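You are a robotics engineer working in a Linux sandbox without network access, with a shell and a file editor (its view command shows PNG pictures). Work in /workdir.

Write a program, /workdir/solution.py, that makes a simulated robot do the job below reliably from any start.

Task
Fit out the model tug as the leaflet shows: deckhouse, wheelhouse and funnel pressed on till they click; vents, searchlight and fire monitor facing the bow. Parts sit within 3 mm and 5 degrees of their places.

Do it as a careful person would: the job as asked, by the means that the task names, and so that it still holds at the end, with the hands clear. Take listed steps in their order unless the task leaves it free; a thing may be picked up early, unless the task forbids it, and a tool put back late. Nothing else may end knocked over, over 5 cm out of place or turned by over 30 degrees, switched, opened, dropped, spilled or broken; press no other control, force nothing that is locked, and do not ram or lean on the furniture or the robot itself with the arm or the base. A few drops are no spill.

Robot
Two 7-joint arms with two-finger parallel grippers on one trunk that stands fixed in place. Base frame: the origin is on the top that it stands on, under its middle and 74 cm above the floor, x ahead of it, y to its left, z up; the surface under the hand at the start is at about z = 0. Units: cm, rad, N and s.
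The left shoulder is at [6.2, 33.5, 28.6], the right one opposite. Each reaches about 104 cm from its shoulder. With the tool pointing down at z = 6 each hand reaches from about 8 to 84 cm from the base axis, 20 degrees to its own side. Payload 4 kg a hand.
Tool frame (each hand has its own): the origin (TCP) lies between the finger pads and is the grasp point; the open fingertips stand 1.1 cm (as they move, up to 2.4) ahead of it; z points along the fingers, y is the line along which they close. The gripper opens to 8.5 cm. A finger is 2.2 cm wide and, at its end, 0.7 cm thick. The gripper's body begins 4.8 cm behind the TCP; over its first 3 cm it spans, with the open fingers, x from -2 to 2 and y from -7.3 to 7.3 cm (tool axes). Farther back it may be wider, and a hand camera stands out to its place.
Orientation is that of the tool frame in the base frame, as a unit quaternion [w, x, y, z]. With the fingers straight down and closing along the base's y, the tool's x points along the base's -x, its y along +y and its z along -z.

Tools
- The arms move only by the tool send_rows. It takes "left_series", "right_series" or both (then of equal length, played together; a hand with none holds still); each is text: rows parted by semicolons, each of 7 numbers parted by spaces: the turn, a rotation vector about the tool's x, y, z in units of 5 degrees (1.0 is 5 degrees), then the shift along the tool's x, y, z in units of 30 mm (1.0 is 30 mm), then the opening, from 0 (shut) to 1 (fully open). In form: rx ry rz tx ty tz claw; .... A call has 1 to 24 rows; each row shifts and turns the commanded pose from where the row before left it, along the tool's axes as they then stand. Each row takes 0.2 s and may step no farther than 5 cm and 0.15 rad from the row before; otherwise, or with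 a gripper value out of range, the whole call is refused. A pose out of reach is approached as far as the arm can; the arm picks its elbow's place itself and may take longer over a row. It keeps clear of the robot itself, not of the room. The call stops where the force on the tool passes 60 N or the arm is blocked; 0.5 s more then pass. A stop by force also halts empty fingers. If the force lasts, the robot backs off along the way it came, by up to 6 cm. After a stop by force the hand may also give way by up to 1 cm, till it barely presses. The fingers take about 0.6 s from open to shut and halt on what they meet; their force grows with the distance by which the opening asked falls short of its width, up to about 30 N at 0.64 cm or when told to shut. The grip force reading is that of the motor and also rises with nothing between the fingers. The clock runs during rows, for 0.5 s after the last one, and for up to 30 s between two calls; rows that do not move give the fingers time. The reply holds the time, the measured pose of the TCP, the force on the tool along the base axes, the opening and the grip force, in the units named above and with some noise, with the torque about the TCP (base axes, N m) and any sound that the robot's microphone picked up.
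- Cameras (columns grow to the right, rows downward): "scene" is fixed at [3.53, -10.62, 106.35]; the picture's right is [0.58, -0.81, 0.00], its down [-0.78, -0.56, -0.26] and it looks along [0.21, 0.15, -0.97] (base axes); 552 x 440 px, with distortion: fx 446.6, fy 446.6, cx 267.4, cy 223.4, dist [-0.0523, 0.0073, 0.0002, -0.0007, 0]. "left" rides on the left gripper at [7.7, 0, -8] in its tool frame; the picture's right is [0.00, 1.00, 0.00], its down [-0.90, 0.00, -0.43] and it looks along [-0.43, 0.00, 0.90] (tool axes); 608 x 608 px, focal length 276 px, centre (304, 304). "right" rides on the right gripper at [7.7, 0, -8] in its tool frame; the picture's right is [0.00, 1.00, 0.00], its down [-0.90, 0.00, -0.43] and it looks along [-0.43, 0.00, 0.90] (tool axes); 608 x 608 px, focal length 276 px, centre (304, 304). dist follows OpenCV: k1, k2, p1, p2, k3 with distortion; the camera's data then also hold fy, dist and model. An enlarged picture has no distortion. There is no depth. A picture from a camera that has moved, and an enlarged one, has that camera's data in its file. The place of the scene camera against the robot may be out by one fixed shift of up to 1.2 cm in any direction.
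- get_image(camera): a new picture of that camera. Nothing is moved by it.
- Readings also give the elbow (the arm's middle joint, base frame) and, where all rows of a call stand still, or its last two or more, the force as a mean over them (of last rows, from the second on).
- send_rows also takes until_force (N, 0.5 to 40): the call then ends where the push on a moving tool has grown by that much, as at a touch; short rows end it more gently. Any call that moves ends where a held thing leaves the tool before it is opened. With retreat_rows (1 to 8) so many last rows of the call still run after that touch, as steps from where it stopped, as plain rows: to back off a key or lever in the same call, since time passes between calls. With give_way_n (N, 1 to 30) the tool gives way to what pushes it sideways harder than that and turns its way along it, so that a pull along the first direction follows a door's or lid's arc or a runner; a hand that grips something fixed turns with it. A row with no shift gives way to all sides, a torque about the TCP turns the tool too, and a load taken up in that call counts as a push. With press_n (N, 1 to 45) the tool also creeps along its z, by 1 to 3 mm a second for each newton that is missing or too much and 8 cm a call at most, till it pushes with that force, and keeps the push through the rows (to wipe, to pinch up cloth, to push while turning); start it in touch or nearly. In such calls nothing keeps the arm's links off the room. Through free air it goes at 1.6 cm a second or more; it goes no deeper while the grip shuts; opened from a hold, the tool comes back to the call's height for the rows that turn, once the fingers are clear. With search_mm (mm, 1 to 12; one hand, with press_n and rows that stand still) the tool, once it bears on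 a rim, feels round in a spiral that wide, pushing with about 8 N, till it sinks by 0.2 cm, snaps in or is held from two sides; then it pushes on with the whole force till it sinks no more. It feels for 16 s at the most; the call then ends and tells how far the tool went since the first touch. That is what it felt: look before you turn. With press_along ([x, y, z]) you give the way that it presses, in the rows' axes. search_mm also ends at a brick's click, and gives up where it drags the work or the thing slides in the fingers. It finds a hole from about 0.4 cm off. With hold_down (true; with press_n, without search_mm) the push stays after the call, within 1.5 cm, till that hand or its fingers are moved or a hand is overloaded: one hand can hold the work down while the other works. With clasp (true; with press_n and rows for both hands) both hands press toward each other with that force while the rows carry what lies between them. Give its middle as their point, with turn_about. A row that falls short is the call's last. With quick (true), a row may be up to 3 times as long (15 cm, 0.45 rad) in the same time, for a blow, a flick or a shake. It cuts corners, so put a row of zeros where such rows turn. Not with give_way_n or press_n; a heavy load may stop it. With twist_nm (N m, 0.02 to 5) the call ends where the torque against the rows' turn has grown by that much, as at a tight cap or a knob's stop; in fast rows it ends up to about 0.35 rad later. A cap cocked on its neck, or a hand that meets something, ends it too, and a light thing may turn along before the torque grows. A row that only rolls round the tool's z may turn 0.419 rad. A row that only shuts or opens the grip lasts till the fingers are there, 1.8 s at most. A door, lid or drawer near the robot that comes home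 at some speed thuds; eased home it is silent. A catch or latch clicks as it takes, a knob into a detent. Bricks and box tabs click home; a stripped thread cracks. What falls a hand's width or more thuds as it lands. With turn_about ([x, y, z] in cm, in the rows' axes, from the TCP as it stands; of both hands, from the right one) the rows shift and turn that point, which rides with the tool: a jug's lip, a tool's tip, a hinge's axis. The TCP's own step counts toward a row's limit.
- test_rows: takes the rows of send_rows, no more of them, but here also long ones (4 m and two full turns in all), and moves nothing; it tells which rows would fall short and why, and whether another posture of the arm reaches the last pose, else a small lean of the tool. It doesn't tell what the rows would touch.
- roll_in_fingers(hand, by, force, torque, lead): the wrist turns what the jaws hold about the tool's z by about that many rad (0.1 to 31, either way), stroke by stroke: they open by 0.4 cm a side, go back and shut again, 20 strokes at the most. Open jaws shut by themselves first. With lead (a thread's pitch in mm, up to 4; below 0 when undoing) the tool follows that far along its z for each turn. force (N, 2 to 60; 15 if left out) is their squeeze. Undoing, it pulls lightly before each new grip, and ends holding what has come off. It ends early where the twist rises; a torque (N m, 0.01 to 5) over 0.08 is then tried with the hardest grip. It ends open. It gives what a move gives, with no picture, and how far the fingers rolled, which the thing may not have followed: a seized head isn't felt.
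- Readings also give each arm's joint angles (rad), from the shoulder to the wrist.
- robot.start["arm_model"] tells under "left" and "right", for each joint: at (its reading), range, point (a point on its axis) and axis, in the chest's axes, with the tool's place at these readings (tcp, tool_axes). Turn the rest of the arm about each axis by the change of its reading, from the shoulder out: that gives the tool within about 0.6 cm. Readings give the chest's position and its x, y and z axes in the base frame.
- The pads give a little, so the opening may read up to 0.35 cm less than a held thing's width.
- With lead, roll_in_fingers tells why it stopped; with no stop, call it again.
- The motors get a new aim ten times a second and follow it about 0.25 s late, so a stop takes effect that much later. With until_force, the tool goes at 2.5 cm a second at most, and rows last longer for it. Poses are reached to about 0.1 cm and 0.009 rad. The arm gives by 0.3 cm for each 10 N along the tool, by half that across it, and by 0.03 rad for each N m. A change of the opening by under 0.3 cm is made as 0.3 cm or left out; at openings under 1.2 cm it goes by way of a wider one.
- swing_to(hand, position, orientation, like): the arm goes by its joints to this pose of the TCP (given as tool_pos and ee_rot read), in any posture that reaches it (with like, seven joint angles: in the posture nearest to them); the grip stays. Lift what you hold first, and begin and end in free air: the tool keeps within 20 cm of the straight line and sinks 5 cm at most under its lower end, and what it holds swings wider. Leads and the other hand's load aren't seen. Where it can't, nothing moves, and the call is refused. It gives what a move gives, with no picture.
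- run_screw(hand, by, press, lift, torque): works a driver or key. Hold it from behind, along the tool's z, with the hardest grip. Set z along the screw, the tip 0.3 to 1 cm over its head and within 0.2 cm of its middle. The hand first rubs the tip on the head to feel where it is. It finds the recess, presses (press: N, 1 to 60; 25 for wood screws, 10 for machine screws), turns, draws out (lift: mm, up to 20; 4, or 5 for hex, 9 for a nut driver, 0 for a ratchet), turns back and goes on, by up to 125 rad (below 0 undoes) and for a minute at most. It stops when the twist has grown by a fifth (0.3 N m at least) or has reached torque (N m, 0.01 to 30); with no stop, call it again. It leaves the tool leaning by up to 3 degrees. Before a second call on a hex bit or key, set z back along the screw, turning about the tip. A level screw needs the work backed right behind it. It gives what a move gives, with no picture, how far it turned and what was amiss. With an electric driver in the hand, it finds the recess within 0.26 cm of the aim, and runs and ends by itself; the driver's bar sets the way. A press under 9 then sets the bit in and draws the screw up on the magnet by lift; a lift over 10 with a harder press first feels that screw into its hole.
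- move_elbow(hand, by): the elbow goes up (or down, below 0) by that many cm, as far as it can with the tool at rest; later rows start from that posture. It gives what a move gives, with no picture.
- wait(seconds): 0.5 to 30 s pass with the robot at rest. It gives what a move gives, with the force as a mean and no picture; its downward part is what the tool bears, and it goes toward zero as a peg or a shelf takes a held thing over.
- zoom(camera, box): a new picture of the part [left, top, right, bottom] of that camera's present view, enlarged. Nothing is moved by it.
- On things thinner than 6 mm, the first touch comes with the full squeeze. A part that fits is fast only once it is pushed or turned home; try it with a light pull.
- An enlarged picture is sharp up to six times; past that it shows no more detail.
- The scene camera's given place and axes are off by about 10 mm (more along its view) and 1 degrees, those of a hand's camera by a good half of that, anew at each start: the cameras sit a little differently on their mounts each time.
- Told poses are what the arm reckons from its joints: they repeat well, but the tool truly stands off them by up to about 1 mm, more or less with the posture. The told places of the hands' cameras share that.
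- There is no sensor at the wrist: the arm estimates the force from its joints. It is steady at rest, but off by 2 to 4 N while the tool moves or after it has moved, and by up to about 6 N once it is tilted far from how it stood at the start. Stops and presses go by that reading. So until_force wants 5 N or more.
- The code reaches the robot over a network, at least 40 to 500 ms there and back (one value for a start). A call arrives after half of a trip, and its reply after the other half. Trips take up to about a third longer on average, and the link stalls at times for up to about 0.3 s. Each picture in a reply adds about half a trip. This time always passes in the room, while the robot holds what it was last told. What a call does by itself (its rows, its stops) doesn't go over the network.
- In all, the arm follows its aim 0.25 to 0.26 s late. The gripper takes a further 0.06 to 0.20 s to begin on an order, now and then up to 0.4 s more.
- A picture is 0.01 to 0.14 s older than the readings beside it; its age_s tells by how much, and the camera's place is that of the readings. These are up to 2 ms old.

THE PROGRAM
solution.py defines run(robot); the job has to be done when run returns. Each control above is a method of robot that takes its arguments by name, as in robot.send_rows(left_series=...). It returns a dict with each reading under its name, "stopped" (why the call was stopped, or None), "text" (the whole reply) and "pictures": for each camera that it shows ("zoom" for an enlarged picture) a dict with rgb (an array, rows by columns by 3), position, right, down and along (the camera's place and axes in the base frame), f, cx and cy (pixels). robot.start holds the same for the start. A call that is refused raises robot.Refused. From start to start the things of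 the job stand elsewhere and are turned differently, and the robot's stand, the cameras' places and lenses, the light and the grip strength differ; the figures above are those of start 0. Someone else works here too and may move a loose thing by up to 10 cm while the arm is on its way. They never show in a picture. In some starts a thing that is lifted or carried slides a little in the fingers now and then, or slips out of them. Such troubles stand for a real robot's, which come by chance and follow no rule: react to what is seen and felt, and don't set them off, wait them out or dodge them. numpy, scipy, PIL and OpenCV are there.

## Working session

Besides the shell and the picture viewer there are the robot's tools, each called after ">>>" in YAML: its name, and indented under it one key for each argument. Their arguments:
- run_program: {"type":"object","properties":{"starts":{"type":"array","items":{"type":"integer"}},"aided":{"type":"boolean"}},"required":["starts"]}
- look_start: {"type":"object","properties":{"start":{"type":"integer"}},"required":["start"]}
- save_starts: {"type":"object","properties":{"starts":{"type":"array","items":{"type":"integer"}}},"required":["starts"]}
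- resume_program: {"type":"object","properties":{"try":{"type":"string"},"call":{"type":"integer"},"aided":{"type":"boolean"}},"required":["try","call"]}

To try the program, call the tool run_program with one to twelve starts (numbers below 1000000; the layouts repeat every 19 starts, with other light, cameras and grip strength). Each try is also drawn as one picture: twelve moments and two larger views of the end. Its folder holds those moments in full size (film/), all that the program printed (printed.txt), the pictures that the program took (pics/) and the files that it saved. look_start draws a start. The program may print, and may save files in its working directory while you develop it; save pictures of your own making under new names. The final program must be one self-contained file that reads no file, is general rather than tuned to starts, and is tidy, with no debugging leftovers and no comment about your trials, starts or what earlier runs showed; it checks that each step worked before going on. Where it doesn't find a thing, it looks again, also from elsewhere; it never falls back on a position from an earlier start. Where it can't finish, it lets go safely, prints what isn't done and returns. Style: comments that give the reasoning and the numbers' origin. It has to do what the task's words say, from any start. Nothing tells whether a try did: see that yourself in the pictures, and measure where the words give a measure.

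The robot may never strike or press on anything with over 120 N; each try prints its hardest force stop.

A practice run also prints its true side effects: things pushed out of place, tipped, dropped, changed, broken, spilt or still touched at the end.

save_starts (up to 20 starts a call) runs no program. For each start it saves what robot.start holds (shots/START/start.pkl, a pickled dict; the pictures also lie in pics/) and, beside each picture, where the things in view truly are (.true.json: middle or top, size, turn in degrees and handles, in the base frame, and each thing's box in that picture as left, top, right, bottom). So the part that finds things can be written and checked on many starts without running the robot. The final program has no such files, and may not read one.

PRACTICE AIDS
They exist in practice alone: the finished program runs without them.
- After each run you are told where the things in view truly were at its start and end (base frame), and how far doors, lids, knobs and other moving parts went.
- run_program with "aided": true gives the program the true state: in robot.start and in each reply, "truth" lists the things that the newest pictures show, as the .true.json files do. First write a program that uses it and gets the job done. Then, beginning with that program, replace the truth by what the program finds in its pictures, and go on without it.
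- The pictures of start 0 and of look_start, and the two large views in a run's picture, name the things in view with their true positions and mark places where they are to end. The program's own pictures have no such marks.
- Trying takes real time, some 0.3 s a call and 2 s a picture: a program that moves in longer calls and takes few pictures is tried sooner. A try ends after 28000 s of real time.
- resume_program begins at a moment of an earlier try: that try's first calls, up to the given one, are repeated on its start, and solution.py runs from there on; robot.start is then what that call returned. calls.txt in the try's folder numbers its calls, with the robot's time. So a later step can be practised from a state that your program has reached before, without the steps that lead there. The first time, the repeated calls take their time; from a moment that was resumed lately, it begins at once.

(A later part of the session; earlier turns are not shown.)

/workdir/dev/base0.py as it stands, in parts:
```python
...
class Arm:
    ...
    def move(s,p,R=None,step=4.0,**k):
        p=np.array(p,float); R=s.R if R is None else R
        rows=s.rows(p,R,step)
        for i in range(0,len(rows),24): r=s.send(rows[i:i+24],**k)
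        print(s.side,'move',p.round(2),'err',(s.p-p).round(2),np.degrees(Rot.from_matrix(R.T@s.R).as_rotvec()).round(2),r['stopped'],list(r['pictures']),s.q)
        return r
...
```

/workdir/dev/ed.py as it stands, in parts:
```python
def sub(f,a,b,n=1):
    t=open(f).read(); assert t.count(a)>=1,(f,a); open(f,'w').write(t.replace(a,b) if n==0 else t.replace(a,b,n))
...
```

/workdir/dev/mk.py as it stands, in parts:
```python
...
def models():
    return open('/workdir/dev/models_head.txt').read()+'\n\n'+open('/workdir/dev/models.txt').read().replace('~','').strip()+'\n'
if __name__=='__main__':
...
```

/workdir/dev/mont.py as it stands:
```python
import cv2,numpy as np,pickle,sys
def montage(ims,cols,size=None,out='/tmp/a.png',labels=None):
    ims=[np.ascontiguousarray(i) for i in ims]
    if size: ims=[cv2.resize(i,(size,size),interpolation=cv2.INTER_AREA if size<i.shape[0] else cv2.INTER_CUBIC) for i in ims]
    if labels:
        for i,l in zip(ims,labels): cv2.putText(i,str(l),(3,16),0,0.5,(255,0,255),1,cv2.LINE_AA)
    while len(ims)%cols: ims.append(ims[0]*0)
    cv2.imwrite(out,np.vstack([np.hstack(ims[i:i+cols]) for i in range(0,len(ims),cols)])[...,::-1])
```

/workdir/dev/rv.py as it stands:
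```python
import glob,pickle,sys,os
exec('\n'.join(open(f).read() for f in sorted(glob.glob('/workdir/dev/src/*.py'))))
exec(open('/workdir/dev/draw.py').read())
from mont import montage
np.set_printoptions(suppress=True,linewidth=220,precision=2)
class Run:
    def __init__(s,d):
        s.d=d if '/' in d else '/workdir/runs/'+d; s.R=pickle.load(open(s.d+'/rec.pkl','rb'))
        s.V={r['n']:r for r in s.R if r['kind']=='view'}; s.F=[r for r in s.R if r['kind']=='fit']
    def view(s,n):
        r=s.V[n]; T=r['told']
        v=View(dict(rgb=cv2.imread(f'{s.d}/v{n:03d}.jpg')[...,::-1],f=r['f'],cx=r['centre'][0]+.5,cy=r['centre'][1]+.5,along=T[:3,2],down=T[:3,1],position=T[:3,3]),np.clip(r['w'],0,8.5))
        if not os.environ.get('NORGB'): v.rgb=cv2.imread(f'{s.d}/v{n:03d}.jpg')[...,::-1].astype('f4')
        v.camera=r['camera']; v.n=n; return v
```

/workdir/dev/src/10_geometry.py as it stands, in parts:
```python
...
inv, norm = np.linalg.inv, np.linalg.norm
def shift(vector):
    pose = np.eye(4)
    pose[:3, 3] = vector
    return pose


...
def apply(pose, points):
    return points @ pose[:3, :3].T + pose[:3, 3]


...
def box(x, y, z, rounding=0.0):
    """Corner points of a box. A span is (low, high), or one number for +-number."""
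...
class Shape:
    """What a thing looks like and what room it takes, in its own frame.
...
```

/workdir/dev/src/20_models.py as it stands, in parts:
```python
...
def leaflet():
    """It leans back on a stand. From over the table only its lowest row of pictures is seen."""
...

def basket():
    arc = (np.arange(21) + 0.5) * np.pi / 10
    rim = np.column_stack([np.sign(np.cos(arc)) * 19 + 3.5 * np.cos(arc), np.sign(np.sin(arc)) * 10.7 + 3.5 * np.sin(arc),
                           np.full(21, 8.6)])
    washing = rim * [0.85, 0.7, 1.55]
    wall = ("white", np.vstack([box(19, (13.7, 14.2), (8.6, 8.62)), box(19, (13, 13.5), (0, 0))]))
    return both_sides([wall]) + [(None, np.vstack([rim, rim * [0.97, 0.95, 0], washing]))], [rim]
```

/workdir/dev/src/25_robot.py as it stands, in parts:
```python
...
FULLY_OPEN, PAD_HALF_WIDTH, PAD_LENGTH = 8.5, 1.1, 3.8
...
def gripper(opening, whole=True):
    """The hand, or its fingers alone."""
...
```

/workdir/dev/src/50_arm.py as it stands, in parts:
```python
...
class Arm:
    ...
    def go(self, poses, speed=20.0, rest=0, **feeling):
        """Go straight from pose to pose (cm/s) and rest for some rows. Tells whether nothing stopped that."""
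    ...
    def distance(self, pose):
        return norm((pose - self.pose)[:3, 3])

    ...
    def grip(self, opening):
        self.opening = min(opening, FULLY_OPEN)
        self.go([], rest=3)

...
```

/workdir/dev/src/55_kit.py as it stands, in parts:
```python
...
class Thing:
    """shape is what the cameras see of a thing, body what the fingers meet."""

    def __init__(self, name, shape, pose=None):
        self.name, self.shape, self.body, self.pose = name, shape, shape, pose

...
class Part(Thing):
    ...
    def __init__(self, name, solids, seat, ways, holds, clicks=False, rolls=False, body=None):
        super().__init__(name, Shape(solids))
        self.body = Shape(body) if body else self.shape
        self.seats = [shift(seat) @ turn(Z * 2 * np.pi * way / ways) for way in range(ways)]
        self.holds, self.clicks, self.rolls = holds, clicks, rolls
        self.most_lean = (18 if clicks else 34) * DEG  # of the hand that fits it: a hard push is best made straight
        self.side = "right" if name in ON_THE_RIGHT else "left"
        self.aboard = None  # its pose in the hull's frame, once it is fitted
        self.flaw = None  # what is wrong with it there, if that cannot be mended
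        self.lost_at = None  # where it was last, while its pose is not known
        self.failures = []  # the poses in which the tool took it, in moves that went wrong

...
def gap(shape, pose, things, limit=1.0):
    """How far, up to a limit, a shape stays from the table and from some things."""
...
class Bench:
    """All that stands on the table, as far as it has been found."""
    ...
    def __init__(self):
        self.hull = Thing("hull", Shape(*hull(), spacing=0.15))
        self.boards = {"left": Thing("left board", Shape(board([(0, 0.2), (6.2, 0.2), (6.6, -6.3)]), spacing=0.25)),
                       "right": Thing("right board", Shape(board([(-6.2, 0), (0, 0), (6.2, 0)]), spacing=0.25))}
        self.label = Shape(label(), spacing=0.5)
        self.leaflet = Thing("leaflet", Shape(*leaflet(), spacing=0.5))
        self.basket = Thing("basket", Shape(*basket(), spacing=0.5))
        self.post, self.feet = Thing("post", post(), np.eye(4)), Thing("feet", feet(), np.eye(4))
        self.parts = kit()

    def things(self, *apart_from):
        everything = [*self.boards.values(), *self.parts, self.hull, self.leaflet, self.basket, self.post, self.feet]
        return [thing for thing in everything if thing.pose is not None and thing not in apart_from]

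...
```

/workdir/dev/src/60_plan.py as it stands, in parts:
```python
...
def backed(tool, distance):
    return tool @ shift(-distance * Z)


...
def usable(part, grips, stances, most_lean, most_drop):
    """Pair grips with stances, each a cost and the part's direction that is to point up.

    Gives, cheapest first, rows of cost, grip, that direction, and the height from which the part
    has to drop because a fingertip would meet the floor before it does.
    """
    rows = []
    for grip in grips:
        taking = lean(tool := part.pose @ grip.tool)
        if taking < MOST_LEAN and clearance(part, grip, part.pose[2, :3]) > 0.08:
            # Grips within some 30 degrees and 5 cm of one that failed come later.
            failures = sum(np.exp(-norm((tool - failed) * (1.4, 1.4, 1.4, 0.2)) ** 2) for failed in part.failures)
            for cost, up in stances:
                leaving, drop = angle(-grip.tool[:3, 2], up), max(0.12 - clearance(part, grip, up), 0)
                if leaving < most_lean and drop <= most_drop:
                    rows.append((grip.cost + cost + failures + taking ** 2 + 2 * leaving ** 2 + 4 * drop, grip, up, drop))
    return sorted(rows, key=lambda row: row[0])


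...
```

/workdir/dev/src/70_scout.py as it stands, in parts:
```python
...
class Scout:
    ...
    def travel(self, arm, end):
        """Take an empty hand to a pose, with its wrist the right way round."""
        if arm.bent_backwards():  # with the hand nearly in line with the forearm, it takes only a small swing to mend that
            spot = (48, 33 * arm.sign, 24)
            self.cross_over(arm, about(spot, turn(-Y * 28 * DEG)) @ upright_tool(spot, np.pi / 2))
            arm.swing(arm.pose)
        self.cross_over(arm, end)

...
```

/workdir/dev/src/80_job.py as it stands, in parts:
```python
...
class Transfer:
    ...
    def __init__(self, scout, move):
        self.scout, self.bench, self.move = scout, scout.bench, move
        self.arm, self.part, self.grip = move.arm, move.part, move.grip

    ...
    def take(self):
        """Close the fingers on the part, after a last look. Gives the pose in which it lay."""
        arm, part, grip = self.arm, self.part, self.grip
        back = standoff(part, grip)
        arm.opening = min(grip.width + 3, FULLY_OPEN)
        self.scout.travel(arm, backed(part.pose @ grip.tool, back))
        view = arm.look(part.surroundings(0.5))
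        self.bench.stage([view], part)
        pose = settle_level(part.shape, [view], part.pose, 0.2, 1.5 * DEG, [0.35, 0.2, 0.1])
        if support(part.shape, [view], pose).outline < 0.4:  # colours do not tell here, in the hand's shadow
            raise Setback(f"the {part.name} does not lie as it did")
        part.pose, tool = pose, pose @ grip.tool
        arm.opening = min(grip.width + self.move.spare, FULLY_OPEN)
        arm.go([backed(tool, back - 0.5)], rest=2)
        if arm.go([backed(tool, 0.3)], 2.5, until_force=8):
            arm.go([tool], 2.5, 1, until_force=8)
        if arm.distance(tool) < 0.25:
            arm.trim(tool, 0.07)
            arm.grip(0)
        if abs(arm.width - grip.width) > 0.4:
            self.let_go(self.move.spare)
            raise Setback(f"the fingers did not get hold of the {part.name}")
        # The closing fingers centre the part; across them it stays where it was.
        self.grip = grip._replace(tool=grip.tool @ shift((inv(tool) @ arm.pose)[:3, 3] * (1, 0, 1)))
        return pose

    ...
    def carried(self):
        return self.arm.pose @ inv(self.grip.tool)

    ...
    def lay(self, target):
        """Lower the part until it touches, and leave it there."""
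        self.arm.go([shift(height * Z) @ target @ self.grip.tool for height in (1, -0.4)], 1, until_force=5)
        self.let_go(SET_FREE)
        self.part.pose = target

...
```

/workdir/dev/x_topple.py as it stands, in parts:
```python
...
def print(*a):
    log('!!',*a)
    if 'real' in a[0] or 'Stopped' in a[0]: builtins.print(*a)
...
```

```bash
cd /workdir/dev; python3 - <<'E'
from ed import *
sub('models.txt','''def basket():''','''def leaflet_body():
    """It is seen only from afar, so all but the fingertips keep 1.5 cm more from it."""
    return leaflet()[0] + [(None, np.vstack([box(22, (-9.4, -7.5), (3, 3)), box(22, (6.9, 8.8), (26, 26))]))]


def basket():''')
sub('src/55_kit.py','''    def __init__(self, name, shape, pose=None):
        self.name, self.shape, self.body, self.pose = name, shape, shape, pose''','''    def __init__(self, name, shape, pose=None, body=None):
        self.name, self.shape, self.body, self.pose = name, shape, body or shape, pose''')
sub('src/55_kit.py','''        super().__init__(name, Shape(solids))
        self.body = Shape(body) if body else self.shape
''','''        super().__init__(name, Shape(solids), body=body and Shape(body))
''')
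sub('src/55_kit.py','''Thing("leaflet", Shape(*leaflet(), spacing=0.5))''','''Thing("leaflet", Shape(*leaflet(), spacing=0.5), body=Shape(leaflet_body(), spacing=0.5))''')
sub('src/80_job.py','''        arm.opening = min(grip.width + 3, FULLY_OPEN)
        self.scout.travel(arm, backed(part.pose @ grip.tool, back))
''','''        ready = backed(part.pose @ grip.tool, back)
        wide, narrow = (round(min(grip.width + spare, FULLY_OPEN), 1) for spare in (3, self.move.spare))
        arm.opening = wide if gap(gripper(wide), ready, self.bench.things(part)) > 0.3 else narrow  # wide fingers hide less
        self.scout.travel(arm, ready)
''')
sub('src/80_job.py','''        arm.opening = min(grip.width + self.move.spare, FULLY_OPEN)
''','''        arm.opening = narrow
''')
sub('src/80_job.py','''        self.arm.go([shift(height * Z) @ target @ self.grip.tool for height in (1, -0.4)], 1, until_force=5)
''','''        for force in (5, 8):  # an early stop may be no more than an error of the force
            if (self.carried() - target)[2, 3] > 0.3:
                self.arm.go([shift(height * Z) @ target @ self.grip.tool for height in (1, -0.4)], 1, until_force=force)
''')
sub('src/60_plan.py','failures = sum(np.exp(','failures = sum(1.5 * np.exp(')
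E
grep -n "^def leaflet" -B2 -A3 models.txt | head -30; python3 mk.py x_debug.py x_topple.py; OMP_NUM_THREADS=1 python3 p1.py 18 8
```

```text
136-
137-
138:def leaflet():
139-    """It leans back on a stand. From over the table only its lowest row of pictures is seen."""
140-    def on_sheet(*points):
141-        return np.array([(across, -9.65 + 0.579 * up, 0.816 * up) for across, up in points])
--
150-
151-
152:def leaflet_body():
153-    """It is seen only from afar, so all but the fingertips keep 1.5 cm more from it."""
154-    return leaflet()[0] + [(None, np.vstack([box(22, (-9.4, -7.5), (3, 3)), box(22, (6.9, 8.8), (26, 26))]))]
155-
18: deckh<7>(y7,0) windl(x) winch<18>(x42,52)(y) lifeb<80>(y24,24)<80>(y48,32) flags(y24,24) port <90>(x~24,55 d0.4)<11>(x11,0) starb(x) funne<89>(z8,8 16s)<89>(x56,33)(x~) wheel<21>(y29,16) roof(y) fire (y) searc(x) mast<93>(z32,32)<93>(y40,50)(x3,0)  34s
8: deckh<8>(y8,0) windl(x) winch<23>(x16,39)(y) lifeb(y32,32) flags(y8,8) port <82>(x~48,34)(x) starb(x) funne(x~16,16) wheel(y) roof<16>(y13,8) fire <91>(x~8,8)<91>(x~48,29)<15>(y15,0) searc(x) mast(x)  12s
```

>>> run_program:
  starts: [266,272,275,276,279,293]
  aided: true

```text
start 266: the program ran to its end; ended at 808 s after 776 calls; force stops 0; side effects: none; picture: runs/024_start266/film.png
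truly, at the start (base frame, cm): tug hull on its plinth middle [22.8, 0.5, 3.8], turned 6.0 degrees; wheelhouse roof middle [36.4, -39.3, 1.8], turned 180.0 degrees; red fire monitor middle [37.8, -20.0, 2.2], turned 83.0 degrees; yellow mast middle [31.9, -19.3, 5.0], turned 76.0 degrees; cowl vent middle [28.5, 36.7, 2.5], turned -46.0 degrees; cowl vent middle [18.9, 31.2, 2.5], turned -27.0 degrees; blue towing winch middle [33.2, 12.4, 1.2], turned -101.0 degrees; orange lifeboat middle [39.6, 15.7, 1.5], turned 13.0 degrees; flagstaff middle [23.6, 21.1, 3.6], turned -90.0 degrees; white deckhouse middle [37.7, 27.9, 2.5], turned 77.0 degrees; brown wheelhouse middle [26.3, -36.3, 2.4], turned -136.0 degrees; yellow funnel middle [22.1, 25.6, 3.2], turned -102.0 degrees; tug leaflet middle [57.4, -6.0, 13.3], turned -92.0 degrees; deckhouse board middle [29.8, 27.0, 0.8], turned -90.0 degrees; wheelhouse board middle [29.8, -30.0, 0.8], turned -90.0 degrees; orange t-shirt middle [53.0, 52.3, 3.9], its own corners (two of the hem, then the upper outer ends) [[55.4, 46.2, 0.5], [50.7, 51.3, 0.5], [54.0, 63.1, 0.5], [56.8, 54.7, 0.5]], the middle of its top edge [55.2, 53.9, 8.0], 17% lying open
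truly, at the end (base frame, cm): tug hull on its plinth middle [22.8, 0.5, 3.8], turned 6.0 degrees; wheelhouse roof middle [36.4, -39.3, 1.8], turned 180.0 degrees; brass searchlight middle [18.3, -19.1, 1.2], turned 98.0 degrees; red fire monitor middle [37.8, -20.0, 2.2], turned 83.0 degrees; yellow mast middle [31.9, -19.3, 5.0], turned 76.0 degrees; cowl vent middle [28.5, 36.7, 2.5], turned -46.0 degrees; cowl vent middle [18.9, 31.2, 2.5], turned -27.0 degrees; green anchor windlass middle [15.8, -24.0, 0.9], turned 14.0 degrees; blue towing winch middle [33.2, 12.4, 1.2], turned -101.0 degrees; orange lifeboat middle [39.6, 15.7, 1.5], turned 13.0 degrees; flagstaff middle [49.0, 24.0, 0.4], turned -33.0 degrees; white deckhouse middle [37.7, 27.9, 2.5], turned 77.0 degrees; brown wheelhouse middle [26.3, -36.3, 2.4], turned -136.0 degrees; yellow funnel middle [22.1, 25.6, 3.2], turned -102.0 degrees; blue t-shirt middle [30.9, 55.1, 3.9], its own corners (two of the hem, then the upper outer ends) [[22.8, 55.6, 0.6], [30.4, 57.4, 0.5], [32.5, 45.3, 0.5], [24.8, 62.4, 0.7]], the middle of its top edge [40.1, 49.9, 0.6], 17% lying open; wheelhouse board middle [29.8, -30.0, 0.8], turned -90.0 degrees
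agstaff: (48,39 s6 d0.25) (8,8) (0,0) (48,41 s6 d0.28) UP
agstaff: (48,44 s4 d0.00) [staff does not lie as it did] (48,48 s0 d0.00) [f slipped out of the fingers] (48,41 s6 d0.00) [staff does not lie as it did] (48,41 s6 d0.29) (1,1) (0,0)
Stopped: end.
1289s real, cpu 139, 292 MB, elbow -42, wrist 0

start 272: the program ran to its end; ended at 853 s after 832 calls; force stops 0; side effects: none; picture: runs/024_start272/film.png
truly, at the start (base frame, cm): tug hull on its plinth middle [24.9, 1.1, 3.8], turned 27.0 degrees; wheelhouse roof middle [43.0, -40.7, 1.6], turned 162.0 degrees; brass searchlight middle [38.7, -32.8, 2.1], turned -73.0 degrees; red fire monitor middle [42.8, -29.3, 2.2], turned 90.0 degrees; yellow mast middle [29.7, -38.5, 5.9], turned 157.0 degrees; cowl vent middle [36.0, 23.9, 2.5], turned 25.0 degrees; cowl vent middle [29.4, 17.0, 2.5], turned 102.0 degrees; green anchor windlass middle [34.3, -40.8, 1.6], turned -19.0 degrees; blue towing winch middle [24.4, 29.9, 2.3], turned 167.0 degrees; orange lifeboat middle [25.8, 22.9, 2.0], turned 0.0 degrees; flagstaff middle [29.3, 20.8, 3.6], turned -86.0 degrees; white deckhouse middle [42.0, 27.6, 2.5], turned -86.0 degrees; brown wheelhouse middle [27.2, -25.4, 2.4], turned -88.0 degrees; yellow funnel middle [25.4, 35.6, 3.2], turned -83.0 degrees; tug leaflet middle [61.3, 0.8, 13.3], turned -90.0 degrees; wheelhouse board middle [34.8, -30.0, 0.8], turned -90.0 degrees
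truly, at the end (base frame, cm): tug hull on its plinth middle [24.9, 1.1, 3.8], turned 27.0 degrees; wheelhouse roof middle [43.0, -40.7, 1.6], turned 162.0 degrees; brass searchlight middle [25.9, -14.0, 1.2], turned -61.0 degrees; red fire monitor middle [37.9, -26.0, 2.2], turned 0.0 degrees; yellow mast middle [29.7, -38.5, 5.9], turned 157.0 degrees; cowl vent middle [45.0, 8.0, 0.6], turned 160.0 degrees; cowl vent middle [29.4, 17.0, 2.5], turned 102.0 degrees; green anchor windlass middle [34.3, -40.8, 1.6], turned -19.0 degrees; blue towing winch middle [24.4, 29.9, 2.3], turned 167.0 degrees; orange lifeboat middle [25.8, 22.9, 2.0], turned 0.0 degrees; flagstaff middle [35.4, -15.7, 2.7], turned 131.0 degrees; white deckhouse middle [42.0, 27.6, 2.5], turned -86.0 degrees; brown wheelhouse middle [27.2, -25.4, 2.4], turned -88.0 degrees; yellow funnel middle [25.4, 35.6, 3.2], turned -83.0 degrees; blue t-shirt middle [35.9, 55.1, 3.9], its own corners (two of the hem, then the upper outer ends) [[27.8, 55.6, 0.6], [35.4, 57.4, 0.5], [37.5, 45.3, 0.5], [29.8, 62.4, 0.7]], the middle of its top edge [45.1, 49.9, 0.6], 17% lying open; wheelhouse board middle [34.8, -30.0, 0.8], turned -90.0 degrees
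agstaff: (5,5) (48,41 s6 d0.29) (3,3) (0,0) (48,41 s6 d0.27) UP
rt vent: final?
chlight: (56,35 s0 d0.00) UP
monitor: (56,33 s0 d-0.00) UP
Stopped: end.
1300s real, cpu 131, 298 MB, elbow -42, wrist 0

start 275: the program ran to its end; ended at 861 s after 772 calls; force stops 0; side effects: none; picture: runs/024_start275/film.png
truly, at the start (base frame, cm): tug hull on its plinth middle [29.6, -5.0, 3.8], turned 145.0 degrees; wheelhouse roof middle [26.9, -29.2, 1.8], turned -171.0 degrees; brass searchlight middle [30.2, -39.7, 2.1], turned -67.0 degrees; red fire monitor middle [44.7, -32.7, 2.2], turned 107.0 degrees; yellow mast middle [40.1, -33.9, 5.9], turned -32.0 degrees; cowl vent middle [36.4, 29.0, 2.5], turned -177.0 degrees; cowl vent middle [23.4, 26.4, 2.5], turned -153.0 degrees; green anchor windlass middle [30.3, -35.1, 1.9], turned 26.0 degrees; blue towing winch middle [23.8, 17.2, 2.3], turned 56.0 degrees; orange lifeboat middle [29.6, 32.9, 2.0], turned -152.0 degrees; flagstaff middle [28.3, 20.7, 3.6], turned -88.0 degrees; white deckhouse middle [41.2, 17.3, 2.5], turned -85.0 degrees; brown wheelhouse middle [38.3, -40.2, 2.4], turned 101.0 degrees; yellow funnel middle [43.0, 30.9, 3.2], turned 39.0 degrees; tug leaflet middle [61.5, 5.4, 13.3], turned -91.0 degrees; wheelhouse board middle [34.8, -31.5, 0.8], turned -89.0 degrees
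truly, at the end (base frame, cm): tug hull on its plinth middle [29.6, -5.0, 3.8], turned 145.0 degrees; wheelhouse roof middle [26.9, -29.2, 1.8], turned -171.0 degrees; brass searchlight middle [30.2, -39.7, 2.1], turned -67.0 degrees; red fire monitor middle [43.9, -24.1, 2.2], turned -60.0 degrees; yellow mast middle [40.1, -33.9, 5.9], turned -32.0 degrees; cowl vent middle [36.4, 29.0, 2.5], turned -177.0 degrees; cowl vent middle [23.4, 26.4, 2.5], turned -153.0 degrees; green anchor windlass middle [30.3, -35.1, 1.9], turned 26.0 degrees; blue towing winch middle [23.8, 17.2, 2.3], turned 56.0 degrees; orange lifeboat middle [29.6, 33.0, 2.0], turned -152.0 degrees; flagstaff middle [38.3, 4.2, 2.7], turned -27.0 degrees; white deckhouse middle [41.2, 17.3, 2.5], turned -85.0 degrees; brown wheelhouse middle [38.3, -40.2, 2.4], turned 101.0 degrees; yellow funnel middle [43.0, 30.9, 3.2], turned 39.0 degrees; blue t-shirt middle [35.9, 55.1, 3.9], its own corners (two of the hem, then the upper outer ends) [[27.8, 55.6, 0.6], [35.4, 57.4, 0.5], [37.5, 45.3, 0.5], [29.8, 62.4, 0.7]], the middle of its top edge [45.1, 49.9, 0.6], 17% lying open; wheelhouse board middle [34.8, -31.5, 0.8], turned -89.0 degrees
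agstaff: (16,16) (48,41 s6 d0.29) (2,2) (48,41 s6 d0.29) UP
agstaff: (0,0) (48,40 s6 d0.27) UP
monitor: (48,41 s0 d0.00) UP
Stopped: end.
1339s real, cpu 140, 291 MB, elbow -50, wrist 0

start 276: the program ran to its end; ended at 990 s after 824 calls; force stops 0; side effects: none; picture: runs/024_start276/film.png
truly, at the start (base frame, cm): tug hull on its plinth middle [29.1, 8.5, 3.8], turned 72.0 degrees; wheelhouse roof middle [40.5, -28.9, 1.8], turned -49.0 degrees; brass searchlight middle [33.1, -28.9, 2.1], turned -154.0 degrees; red fire monitor middle [25.8, -23.2, 2.2], turned 173.0 degrees; yellow mast middle [29.2, -29.6, 5.9], turned 152.0 degrees; cowl vent middle [29.8, 34.3, 2.5], turned 85.0 degrees; cowl vent middle [26.2, 28.0, 2.5], turned 25.0 degrees; green anchor windlass middle [23.3, -17.2, 1.9], turned 170.0 degrees; blue towing winch middle [23.5, 45.0, 2.3], turned -76.0 degrees; orange lifeboat middle [20.5, 36.8, 2.0], turned -127.0 degrees; flagstaff middle [21.0, 31.5, 3.6], turned -93.0 degrees; white deckhouse middle [38.1, 35.0, 2.5], turned -6.0 degrees; brown wheelhouse middle [41.7, -21.1, 2.1], turned 87.0 degrees; yellow funnel middle [35.8, 46.2, 3.2], turned 70.0 degrees; tug leaflet middle [56.8, 5.0, 13.3], turned -91.0 degrees; wheelhouse board middle [29.8, -20.0, 0.8], turned -90.0 degrees
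truly, at the end (base frame, cm): tug hull on its plinth middle [29.1, 8.5, 3.8], turned 72.0 degrees; wheelhouse roof middle [40.5, -28.9, 1.8], turned -49.0 degrees; brass searchlight middle [32.0, -37.0, 1.2], turned 90.0 degrees; red fire monitor middle [25.8, -23.2, 2.2], turned 173.0 degrees; yellow mast middle [36.4, -33.4, 0.5], turned -65.0 degrees; cowl vent middle [29.8, 34.3, 2.5], turned 85.0 degrees; cowl vent middle [26.2, 28.0, 2.5], turned 25.0 degrees; green anchor windlass middle [23.3, -17.2, 1.9], turned 170.0 degrees; blue towing winch middle [23.5, 45.0, 2.3], turned -76.0 degrees; orange lifeboat middle [20.5, 36.8, 2.0], turned -127.0 degrees; flagstaff middle [33.9, -13.0, 3.6], turned 61.0 degrees; white deckhouse middle [38.1, 35.0, 2.5], turned -6.0 degrees; brown wheelhouse middle [41.7, -21.1, 2.1], turned 87.0 degrees; yellow funnel middle [35.8, 46.2, 3.2], turned 70.0 degrees; deckhouse board middle [27.6, 37.1, 0.8], turned -93.0 degrees; wheelhouse board middle [29.8, -20.0, 0.8], turned -90.0 degrees
agstaff: (48,41 s6 d0.28) (0,0) (8,8) (48,41 s6 d0.30) UP
agstaff: (0,0) (48,48 s0 d-0.00) UP
chlight: (56,34 s0 d0.00) UP
Stopped: end.
1483s real, cpu 149, 285 MB, elbow -45, wrist 0

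start 279: the program ran to its end; ended at 1016 s after 720 calls; force stops 0; side effects: none; picture: runs/024_start279/film.png
truly, at the start (base frame, cm): tug hull on its plinth middle [25.3, 12.5, 3.8], turned 158.0 degrees; wheelhouse roof middle [39.2, -28.1, 1.8], turned 2.0 degrees; brass searchlight middle [29.6, -15.8, 2.1], turned -27.0 degrees; red fire monitor middle [33.6, -30.7, 1.3], turned -176.0 degrees; yellow mast middle [24.0, -29.4, 5.9], turned -168.0 degrees; cowl vent middle [29.5, 40.7, 2.5], turned 25.0 degrees; cowl vent middle [20.0, 26.2, 1.6], turned 110.0 degrees; green anchor windlass middle [19.2, -16.7, 1.9], turned 10.0 degrees; blue towing winch middle [28.5, 45.9, 2.3], turned 81.0 degrees; orange lifeboat middle [35.1, 29.9, 2.0], turned 76.0 degrees; flagstaff middle [23.6, 31.1, 3.6], turned -90.0 degrees; white deckhouse middle [39.2, 39.8, 2.5], turned -171.0 degrees; brown wheelhouse middle [37.1, -16.8, 2.4], turned 11.0 degrees; yellow funnel middle [34.7, 46.4, 3.2], turned -92.0 degrees; tug leaflet middle [55.8, 4.4, 13.3], turned -92.0 degrees; wheelhouse board middle [29.8, -20.0, 0.8], turned -90.0 degrees
truly, at the end (base frame, cm): tug hull on its plinth middle [25.3, 12.5, 3.8], turned 158.0 degrees; wheelhouse roof middle [39.2, -28.1, 1.8], turned 2.0 degrees; brass searchlight middle [30.0, -23.1, 2.1], turned -92.0 degrees; red fire monitor middle [33.6, -30.7, 1.3], turned -176.0 degrees; yellow mast middle [24.0, -29.4, 5.9], turned -168.0 degrees; cowl vent middle [29.5, 40.7, 2.5], turned 25.0 degrees; cowl vent middle [39.0, 21.1, 1.6], turned 148.0 degrees; green anchor windlass middle [19.2, -16.7, 1.9], turned 10.0 degrees; blue towing winch middle [28.5, 45.9, 2.3], turned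 81.0 degrees; orange lifeboat middle [35.1, 29.9, 2.0], turned 76.0 degrees; flagstaff middle [34.8, -40.1, 2.7], turned -105.0 degrees; white deckhouse middle [39.2, 39.8, 2.5], turned -171.0 degrees; brown wheelhouse middle [37.1, -16.8, 2.4], turned 11.0 degrees; yellow funnel middle [34.7, 46.4, 3.2], turned -92.0 degrees; deckhouse board middle [29.8, 37.0, 0.8], turned -90.0 degrees; wheelhouse board middle [29.8, -20.0, 0.8], turned -90.0 degrees
agstaff: (48,41 s6 d0.29) UP
rt vent: (56,32 s0 d0.00) UP
chlight: (48,43 s0 d0.00) UP
chlight: (40,50 s0 d0.04) UP
Stopped: end.
1336s real, cpu 120, 289 MB, elbow -38, wrist 0

start 293: the program ran to its end; ended at 1245 s after 1163 calls; force stops 0; side effects: none; picture: runs/024_start293/film.png
truly, at the start (base frame, cm): tug hull on its plinth middle [29.0, 2.1, 3.8], turned -179.0 degrees; wheelhouse roof middle [46.4, -27.6, 1.7], turned 52.0 degrees; brass searchlight middle [38.9, -32.3, 2.1], turned 12.0 degrees; red fire monitor middle [21.6, -20.2, 0.4], turned -87.0 degrees; yellow mast middle [34.3, -21.2, 5.9], turned -75.0 degrees; cowl vent middle [37.1, 36.1, 2.5], turned -23.0 degrees; cowl vent middle [42.5, 20.3, 0.6], turned 15.0 degrees; green anchor windlass middle [34.5, -33.2, 1.9], turned 27.0 degrees; blue towing winch middle [22.9, 26.1, 2.0], turned 94.0 degrees; orange lifeboat middle [24.3, 40.5, 2.0], turned 109.0 degrees; flagstaff middle [28.6, 26.1, 3.6], turned -90.0 degrees; white deckhouse middle [46.0, 30.4, 2.5], turned 17.0 degrees; brown wheelhouse middle [42.4, -17.1, 2.4], turned 51.0 degrees; yellow funnel middle [25.0, 33.0, 3.2], turned -130.0 degrees; tug leaflet middle [59.9, -0.4, 13.3], turned -86.0 degrees; deckhouse board middle [34.8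, 32.0, 0.8], turned -90.0 degrees
truly, at the end (base frame, cm): tug hull on its plinth middle [29.0, 2.1, 3.8], turned -179.0 degrees; wheelhouse roof middle [46.4, -27.6, 1.7], turned 52.0 degrees; brass searchlight middle [34.0, -11.0, 1.2], turned -29.0 degrees; red fire monitor middle [26.6, -16.6, 2.2], turned -68.0 degrees; yellow mast middle [37.2, -26.3, 1.4], turned 64.0 degrees; cowl vent middle [37.1, 36.1, 2.5], turned -23.0 degrees; cowl vent middle [30.1, 17.0, 1.6], turned 174.0 degrees; green anchor windlass middle [34.5, -33.2, 1.9], turned 27.0 degrees; blue towing winch middle [22.8, 26.0, 2.0], turned 92.0 degrees; orange lifeboat middle [24.3, 40.5, 2.0], turned 109.0 degrees; flagstaff middle [40.1, 17.2, 2.7], turned -29.0 degrees; white deckhouse middle [46.6, 30.3, 2.4], turned 20.0 degrees; brown wheelhouse middle [42.4, -17.1, 2.4], turned 51.0 degrees; yellow funnel middle [25.0, 33.0, 3.2], turned -130.0 degrees; deckhouse board middle [34.8, 32.0, 0.8], turned -90.0 degrees; wheelhouse board middle [34.8, -25.0, 0.8], turned -90.0 degrees
agstaff: (4,4) (48,41 s6 d0.30) UP
rt vent: (26,54 s11 d-0.00) UP
agstaff: (48,41 s6 d0.29) UP
rt vent: (48,38 s0 d0.08) UP
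monitor: (8,8) (32,45 s15 d0.34) [no way with the fire monitor] (32,46 s15 d0.37) (0,0) (40,38 s15 d0.33) (40,39 s15 d0.36)
monitor: (0,0) (56,22 s15 d0.03) UP
chlight: (48,41 s0 d0.00) UP
Stopped: end.
1965s real, cpu 172, 293 MB, elbow -51, wrist 0
```

```bash
cd /workdir/dev; rm -rf ../runs/*/pics; for r in 276 293; do echo == $r; ./lg 024_start$r 190 | grep -v "others\|trim" | grep -B7 -A1 -m1 "MOVED.*mast"; done; echo; ./lg 024_start293 190 | grep -v "others\|trim" | grep -B6 -m1 "MOVED.*deckhouse"; echo; ./lg 024_start293 190 | grep -v "others\|trim" | grep -B9 "no way with"
```

```text
== 276
!! rt vent: cannot lay
 found fire monitor v[86, 88] 5:79/93/100 low 0.82 c=[25.75 -23.21 2.08] t0 y174 TRUE d=[0.1 0 0.1] t0 y173
!! monitor: cannot lay
 found fire monitor v[90, 92] 5:82/93/100 low 0.87 c=[25.76 -23.2 2.12] t0 y174 TRUE d=[0 0 0.1] t0 y173
!! monitor: cannot lay
 found searchlight v[94, 96] 4:73/86/100 low 0.94 c=[33.11 -28.87 2.17] t0 y-154 TRUE d=[0 0 -0.1] t0 y-154
LAY searchlight
 ** MOVED #628 yellow mast [29.2, -29.6, 5.9] y152 t0 -> [36.4, -33.4, 0.5] y-65 t93
 take searchlight v[98] 4:86/82/100 c=[33.09 -28.87 2.13] t0 y-154 TRUE d=[0 0 0] t0 y-154
== 293
 go grip #811 t=891 p=[26.45 -11.85 2.73] F=[0 -1. -1.] w=2.69 
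 found fire monitor v[131, 133] 5:82/87/100 low 0.03 c=[25.17 -11.94 0.47] t93 y-109 TRUE d=[-0.1 0 -0.1] t93 y-109
PLAN fire monitor right 3s at 1437s #831 final=False w=1.10 y=[-0.98 -0.22 0.] tip=[-0.07 0.32 0.25] lean 40->38 spare 1.5 take=[24.82 -11.23 2.78] leave=[33.24 -12.1 2.69]
 take fire monitor v[135] 5:84/91/100 c=[25.19 -11.95 0.44] t93 y-108 TRUE d=[-0.1 0 0] t93 y-109
 go grip #845 t=924 p=[24.88 -11.19 2.75] F=[2. 0 0] w=1.13 
!! The fire monitor has slid in the fingers.
 grip v136 54 73 52 55 73 53 73 45 35 [-0.14 0 0.12] [8. -12.1 -4.8] w=1.13 t104 y-108 TRUE d=[-0.3 0.1 0.1] t103 y-108
 ** MOVED #856 yellow mast [34.3, -21.2, 5.9] y-75 t0 -> [37.2, -26.3, 1.4] y64 t93
 grip v137 83 81 [0 0.01 0.] [0 0 0.] w=1.13 t15 y-120 TRUE d=[0 0 0.4] t14 y-119

 found flagstaff v[14, 16] 5:88/81/100 low 0.99 c=[28.6 26.08 3.73] t0 y-90 TRUE d=[0 0 -0.1] t0 y-90
LAY flagstaff
 take flagstaff v[18] 4:62/85/100 c=[28.47 26.07 3.64] t0 y-91 TRUE d=[0.1 0 0] t0 y-90
 go grip #150 t=219 p=[30.42 25.14 4.52] F=[2. 2. -1.] w=0.31 
!! The flagstaff has slid in the fingers.
 grip v19 54 51 51 54 48 55 58 51 59 [0.33 0.07 -0.36] [30.9 -2.9 29.3] w=0.31 t3 y-134 TRUE d=[-0.4 0.1 -0.1] t0 y-90
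 ** MOVED #160 white deckhouse [46.0, 30.4, 2.5] y17 t8 -> [46.2, 30.3, 2.5] y17 t0

 found mast v[144, 146] 19:86/85/100 low 0.91 c=[37.29 -26.22 1.41] t93 y62 TRUE d=[-0.1 -0.1 0] t93 y64
PLAN fire monitor right 2s at 1552s #909 final=False w=1.09 y=[0.94 0.33 0] tip=[-0.09 0.26 0.26] lean 40->39 spare 1.5 take=[28.62 -12.19 2.93] leave=[27.92 -15.75 3.56]
 take fire monitor v[148] 4:77/82/100 c=[28.54 -13. 0.56] t94 y-127 TRUE d=[0.1 0 -0.2] t93 y-128
 go grip #921 t=994 p=[28.47 -12.17 2.93] F=[1. 1. 2.] w=1.08 
 grip v149 59 58 58 57 59 57 55 60 61 [-0.05 -0.01 -0.04] [0 0 0.] w=1.08 t94 y-127 TRUE d=[0 0 -0.1] t103 y-127
 grip v150 68 74 [-0.03 0 0.03] [0 0 0.] w=1.08 t15 y-89 TRUE d=[-0.1 0 0] t24 y-73
 go lay #933 t=1013 until_force=5 p=[27.96 -15.79 3.48] F=[0 2. 0] w=1.08 row 13 touch
 ** MOVED #934 red fire monitor [26.0, -17.0, 2.5] y-74 t24 -> [24.5, -18.0, 1.3] y-75 t93
 go grip #934 t=1014 p=[27.96 -15.79 3.48] F=[-1. 2. -1.] w=2.69 
RESULT monitor: (8,8) (32,45 s15 d0.34) [no way with the fire monitor] (32,46 s15 d0.37) (0,0) (40,38 s15 d0.33) (40,39 s15 d0.36)
```

```bash
cd /workdir/dev; for r in 266 272 275 276 279 293; do echo == $r; ./lg 024_start$r 190 | awk '/^PLAN flagstaff.*lean 48->/{f=1; print substr($0,index($0,"y="))} /found/{f=0} f' | grep "^y=\|MOVED\|grip v.* t[3-9] y.*TRUE" | sed 's/grip v.*w=/w=/; s/lean.*leave/leave/' | paste -sd' ' | sed 's/ y=/\ny=/g; s/\*\* MOVED #[0-9]* flagstaff//g' | cut -c1-210; done
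```

```text
== 266
y=[1. 0 0.] tip=[0 0.53 0.47] leave=[47.25 22.34 2.68]   [48.9, 23.9, 2.8] y137 t10 -> [49.1, 22.5, 2.4] y140 t24   [49.1, 22.5, 2.4] y140 t24 -> [48.3, 20.3, 0.4] y177 t96
y=[-1. -0.06 0] tip=[0.03 -0.51 0.44] leave=[49.55 27.58 2.66]  w=1.08 t7 y-30 TRUE d=[0 0.1 -0.2] t5 y-34   [49.9, 30.1, 2.9] y-34 t5 -> [49.9, 29.9, 2.7] y-35 t0
y=[1. 0.07 0.] tip=[0.04 -0.53 1.75] leave=[49.38 26.35 3.53]
y=[-1. -0.06 0] tip=[0.03 -0.52 1.74] leave=[49.57 27.62 3.35]
y=[1. 0.04 0.] tip=[0.02 -0.52 1.74] leave=[49.44 26.29 3.63]
y=[-1. -0.06 0] tip=[0.03 -0.5 0.44] leave=[49.54 27.58 2.65]  w=1.08 t6 y-30 TRUE d=[-0.2 -0.2 -0.1] t6 y-9   [49.7, 29.7, 3.0] y-10 t7 -> [48.4, 29.4, 2.4] y-12 t26   [48.4, 29.4, 2.4] y-12 t26 -> [47.1, 27.5
== 272
y=[1. 0 0.] tip=[0 0.5 0.44] leave=[36.76 -14.33 2.66]  w=1.09 t6 y-30 TRUE d=[0.1 0 -0.1] t7 y-39   [35.1, -16.0, 2.8] y-39 t7 -> [34.7, -14.7, 2.4] y-38 t27   [34.7, -14.7, 2.4] y-38 t27 -> [35.0, -13.0, 0.4]
y=[-1. -0.06 0] tip=[0.03 -0.51 0.45] leave=[36.59 -14.12 2.66]  w=1.09 t6 y120 TRUE d=[0.1 0.1 -0.1] t7 y130   [35.1, -15.9, 2.9] y130 t7 -> [35.4, -15.7, 2.7] y131 t0
== 275
y=[1. -0.05 0] tip=[0.03 0.5 0.44] leave=[32.33 23.2 3.53]  w=1.08 t6 y-90 TRUE d=[0 0 -0.1] t7 y-94   [30.1, 24.0, 3.8] y-94 t7 -> [29.0, 26.2, 1.3] y-165 t96
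y=[1. -0.06 0] tip=[0.03 0.5 0.44] leave=[30.46 21.58 3.53]  w=1.08 t7 y-150 TRUE d=[-0.1 0 -0.1] t7 y-152   [30.0, 24.1, 3.8] y-152 t7 -> [30.2, 23.8, 3.6] y-153 t0
y=[-1. 0.04 0.] tip=[0.02 0.51 0.45] leave=[39.83 5.62 2.66]  w=1.08 t7 y-30 TRUE d=[0 0 0] t7 y-30   [38.0, 4.0, 2.9] y-30 t7 -> [38.3, 4.2, 2.7] y-27 t0
== 276
y=[1. -0.06 0] tip=[0.03 0.51 0.44] leave=[41.18 11.68 2.66]  w=1.08 t7 y-180 TRUE d=[0.1 0.1 -0.1] t7 y179   [42.0, 14.0, 2.8] y179 t7 -> [44.0, 14.9, 0.7] y112 t94   [44.0, 14.9, 0.7] y112 t94 -> [44.2, 15.2,
y=[-1. 0.05 0.] tip=[0.03 0.5 0.44] leave=[41.2 11.67 2.65]  w=1.08 t7 y180 TRUE d=[0 0.1 0.1] t6 y-177   [42.0, 14.2, 2.9] y-177 t5 -> [42.0, 13.9, 2.7] y-175 t0
y=[1. 0.06 0.] tip=[0.03 -0.52 1.74] leave=[36.38 -13.44 4.22]  ** MOVED #519 tug leaflet [56.8, 5.0, 13.3] y-91 t0 -> [57.4, 5.3, 13.3] y-90 t0  ** MOVED #520 tug leaflet [57.4, 5.3, 13.3] y-90 t0 -> [58.7, 5.
== 279
y=[1. -0.06 0] tip=[0.03 0.5 0.44] leave=[36.33 -40.81 2.65]  w=1.08 t7 y-90 TRUE d=[0.4 -0.1 -0.1] t7 y-105   [34.5, -40.1, 2.9] y-105 t7 -> [34.8, -40.1, 2.7] y-105 t1
== 293
y=[-1. 0.07 0.] tip=[0.04 0.5 0.44] leave=[41.9 16.59 2.65]  w=1.08 t7 y-30 TRUE d=[0 0 -0.2] t6 y-30   [40.1, 15.0, 2.9] y-30 t6 -> [40.2, 15.2, 2.7] y-29 t0
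y=[-1. 0.08 0.] tip=[0.04 0.5 0.44] leave=[41.92 18.58 2.65]  w=1.08 t7 y-30 TRUE d=[0 0 -0.1] t6 y-30   [39.9, 17.0, 2.9] y-30 t6 -> [40.1, 17.2, 2.7] y-29 t0
```

```bash
cd /workdir/dev; OMP_NUM_THREADS=1 python3 - <<'E'
from rv import *
b=Bench()
for run,ns in(('024_start276',(96,98,99)),('024_start293',(135,136,137))):
  R=Run(run)
  for n in ns:
    V=R.V[n]; M=V['things']['mast']; T=V['pose']; g=gripper(round(V['w'],1)); m=b.parts[-1]
    P=apply(inv(T)@M,m.shape.cloud); d=g.distance(P,9.); i=d.argmin()
    print(n,V['call'],'gap',d[i].round(2),'in tool',P[i],'on mast',m.shape.cloud[i],'tool',T[:3,3],T[:3,2],T[:3,0],'w',V['w'],'mast',M[:3,3],V['truth']['yellow mast'][0]['centre'])
E
./lg 024_start276 190 | grep -v "others\|trim" | grep -B7 -A7 -m1 "MOVED.*leaflet"; ./lg 024_start266 190 | grep -v "others\|trim" | grep -A5  "tip=.* 1.7[45]"
```

```text
96 616 gap 9.0 in tool [-4.54  8.02 21.03] on mast [-0.55 -0.32  0.  ] tool [ 31.89 -20.99  21.95] [-0.  0. -1.] [0.99 0.15 0.  ] w 8.53 mast [ 29.26 -29.55   0.9 ] [29.2, -29.6, 5.9]
98 630 gap 0.46 in tool [0.14 3.36 2.62] on mast [-0.17  0.62  2.  ] tool [ 31.41 -25.41   4.23] [ 0.37 -0.74 -0.56] [ 0.26 -0.5   0.83] w 4.43 mast [ 29.26 -29.55   0.9 ] [36.4, -33.4, 0.5]
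99 637 gap 0.33 in tool [ 1.13  2.06 -0.59] on mast [-0.06  2.11  7.11] tool [ 32.   -26.63   6.74] [ 0.37 -0.74 -0.56] [ 0.25 -0.5   0.83] w 1.27 mast [ 29.26 -29.55   0.9 ] [36.4, -33.4, 0.5]
135 837 gap 9.0 in tool [-7.68 -5.78 10.95] on mast [-0.55 -0.32  0.  ] tool [ 23.54 -10.98   4.28] [ 0.61 -0.22 -0.76] [-0.72  0.25 -0.64] w 4.15 mast [ 34.29 -21.16   0.9 ] [34.3, -21.2, 5.9]
136 847 gap 9.0 in tool [-5.5  -5.99 11.5 ] on mast [-0.55 -0.32  0.  ] tool [ 24.85 -11.27   6.24] [ 0.6  -0.21 -0.77] [-0.73  0.25 -0.64] w 1.13 mast [ 34.29 -21.16   0.9 ] [34.3, -21.2, 5.9]
137 858 gap -0.46 in tool [-0.8  -5.89 -7.12] on mast [-0.1   1.86  7.15] tool [ 33.35 -12.53   4.34] [-0.68  0.36 -0.64] [-0.59  0.26  0.77] w 1.13 mast [ 34.29 -21.16   0.9 ] [37.2, -26.3, 1.4]
 found flagstaff v[71, 73] 10:86/97/100 low 0.88 c=[34.01 -13.07 1.3] t96 y-27 TRUE d=[0 0 0] t96 y-27
PLAN flagstaff right 3s at 989s #498 final=False w=0.28 y=[1. 0.06 0.] tip=[0.03 -0.52 1.74] lean 48->48 spare 1.5 take=[35. -12.65 3.57] leave=[36.38 -13.44 4.22]
 take flagstaff v[75] 6:86/88/100 c=[34.06 -12.95 1.32] t96 y-27 TRUE d=[-0.1 -0.2 0] t96 y-27
 go grip #507 t=662 p=[35.02 -12.51 3.59] F=[-2. -2. 2.] w=0.32 
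 grip v76 73 75 53 45 37 25 73 37 25 [-0.15 0 0.16] [0 0 0] w=0.32 t96 y-27 TRUE d=[0 -0.1 0.] t96 y-27
!! The flagstaff has slid in the fingers.
 grip v77 27 35 71 12 70 69 12 15 16 [0.32 0.12 0.08] [-17.6 -0.2 16.] w=0.27 t0 y36 TRUE d=[-0.1 0 -0.2] t2 y37
 ** MOVED #519 tug leaflet [56.8, 5.0, 13.3] y-91 t0 -> [57.4, 5.3, 13.3] y-90 t0
 ** MOVED #520 tug leaflet [57.4, 5.3, 13.3] y-90 t0 -> [58.7, 5.7, 13.3] y-88 t0
 go lay #520 t=688 until_force=5 p=[36.73 -12.51 4.41] F=[1. -1. 4.] w=0.27 the right wrist leant on something, up to 10 N row 17 touch
 go grip #521 t=690 p=[36.73 -12.52 4.41] F=[1. -1. 2.] w=1.89 
 ** MOVED #522 tug leaflet [58.7, 5.7, 13.3] y-88 t0 -> [59.3, 5.6, 13.4] y-87 t1
 found flagstaff v[78, 80] 5:83/80/100 low 0.96 c=[33.96 -13. 3.7] t0 y61 TRUE d=[-0.1 0 -0.1] t0 y61
PLAN flagstaff right 3s at 1075s #542 final=True w=1.08 y=[0 -1. 0] tip=[-0.04 0 0.85] lean 8->8 spare 1.5 take=[34.43 -12.16 4.13] leave=[24.92 -4.38 9.43]
RESULT agstaff: (0,0) (48,48 s0 d-0.00) UP
PLAN flagstaff left 3s at 834s #434 final=False w=0.28 y=[1. 0.07 0.] tip=[0.04 -0.53 1.75] lean 48->44 spare 1.5 take=[31.87 30.45 3.56] leave=[49.38 26.35 3.53]
 take flagstaff v[68] -0:32/57/14 c=[30.78 31.1 1.29] t95 y-84 TRUE d=[0.1 -0.1 0.] t96 y-84
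 found flagstaff v[69, 71] 10:80/97/100 low 0.86 c=[30.98 31.07 1.27] t96 y-84 TRUE d=[-0.1 -0.1 0.] t96 y-84
PLAN flagstaff left 3s at 857s #454 final=False w=0.28 y=[-1. -0.06 0] tip=[0.03 -0.52 1.74] lean 48->48 spare 1.5 take=[31.89 30.47 3.57] leave=[49.57 27.62 3.35]
 take flagstaff v[73] 11:92/98/100 c=[31.06 31.06 1.31] t96 y-84 TRUE d=[-0.2 -0.1 0] t96 y-84
 go grip #466 t=549 p=[32.09 30.5 3.83] F=[1. 0 9.] w=0.0 
 go go_to #467 t=550 p=[31.97 30.52 5.8] F=[0 2. 2.] w=0.0 row 3 : the held thing left the tool
 found flagstaff v[74, 75] 9:76/97/100 low 1.04 c=[30.95 31.12 1.38] t95 y-84 TRUE d=[0 0 -0.1] t96 y-84
 found flagstaff v[76, 78] 10:83/97/100 low 0.93 c=[30.96 31.11 1.37] t96 y-84 TRUE d=[-0.1 0 -0.1] t96 y-84
PLAN flagstaff left 3s at 915s #497 final=False w=0.28 y=[1. 0.04 0.] tip=[0.02 -0.52 1.74] lean 48->41 spare 1.5 take=[31.85 30.52 3.58] leave=[49.44 26.29 3.63]
 take flagstaff v[80] 0:39/70/17 c=[30.95 31.1 1.34] t96 y-84 TRUE d=[-0.1 0 0] t96 y-84
 found flagstaff v[81, 83] 10:88/97/100 low 0.91 c=[30.94 31.11 1.33] t96 y-84 TRUE d=[0 0 0] t96 y-84
PLAN flagstaff left 3s at 940s #517 final=False w=1.07 y=[-1. -0.06 0] tip=[0.03 -0.5 0.44] lean 48->41 spare 1.5 take=[30.56 30.39 3.68] leave=[49.54 27.58 2.65]
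 take flagstaff v[85] 10:91/98/100 c=[30.99 31.15 1.32] t96 y-84 TRUE d=[-0.1 -0.1 0] t96 y-84
 go grip #529 t=607 p=[30.57 30.47 3.7] F=[1. 0 2.] w=1.08 
```

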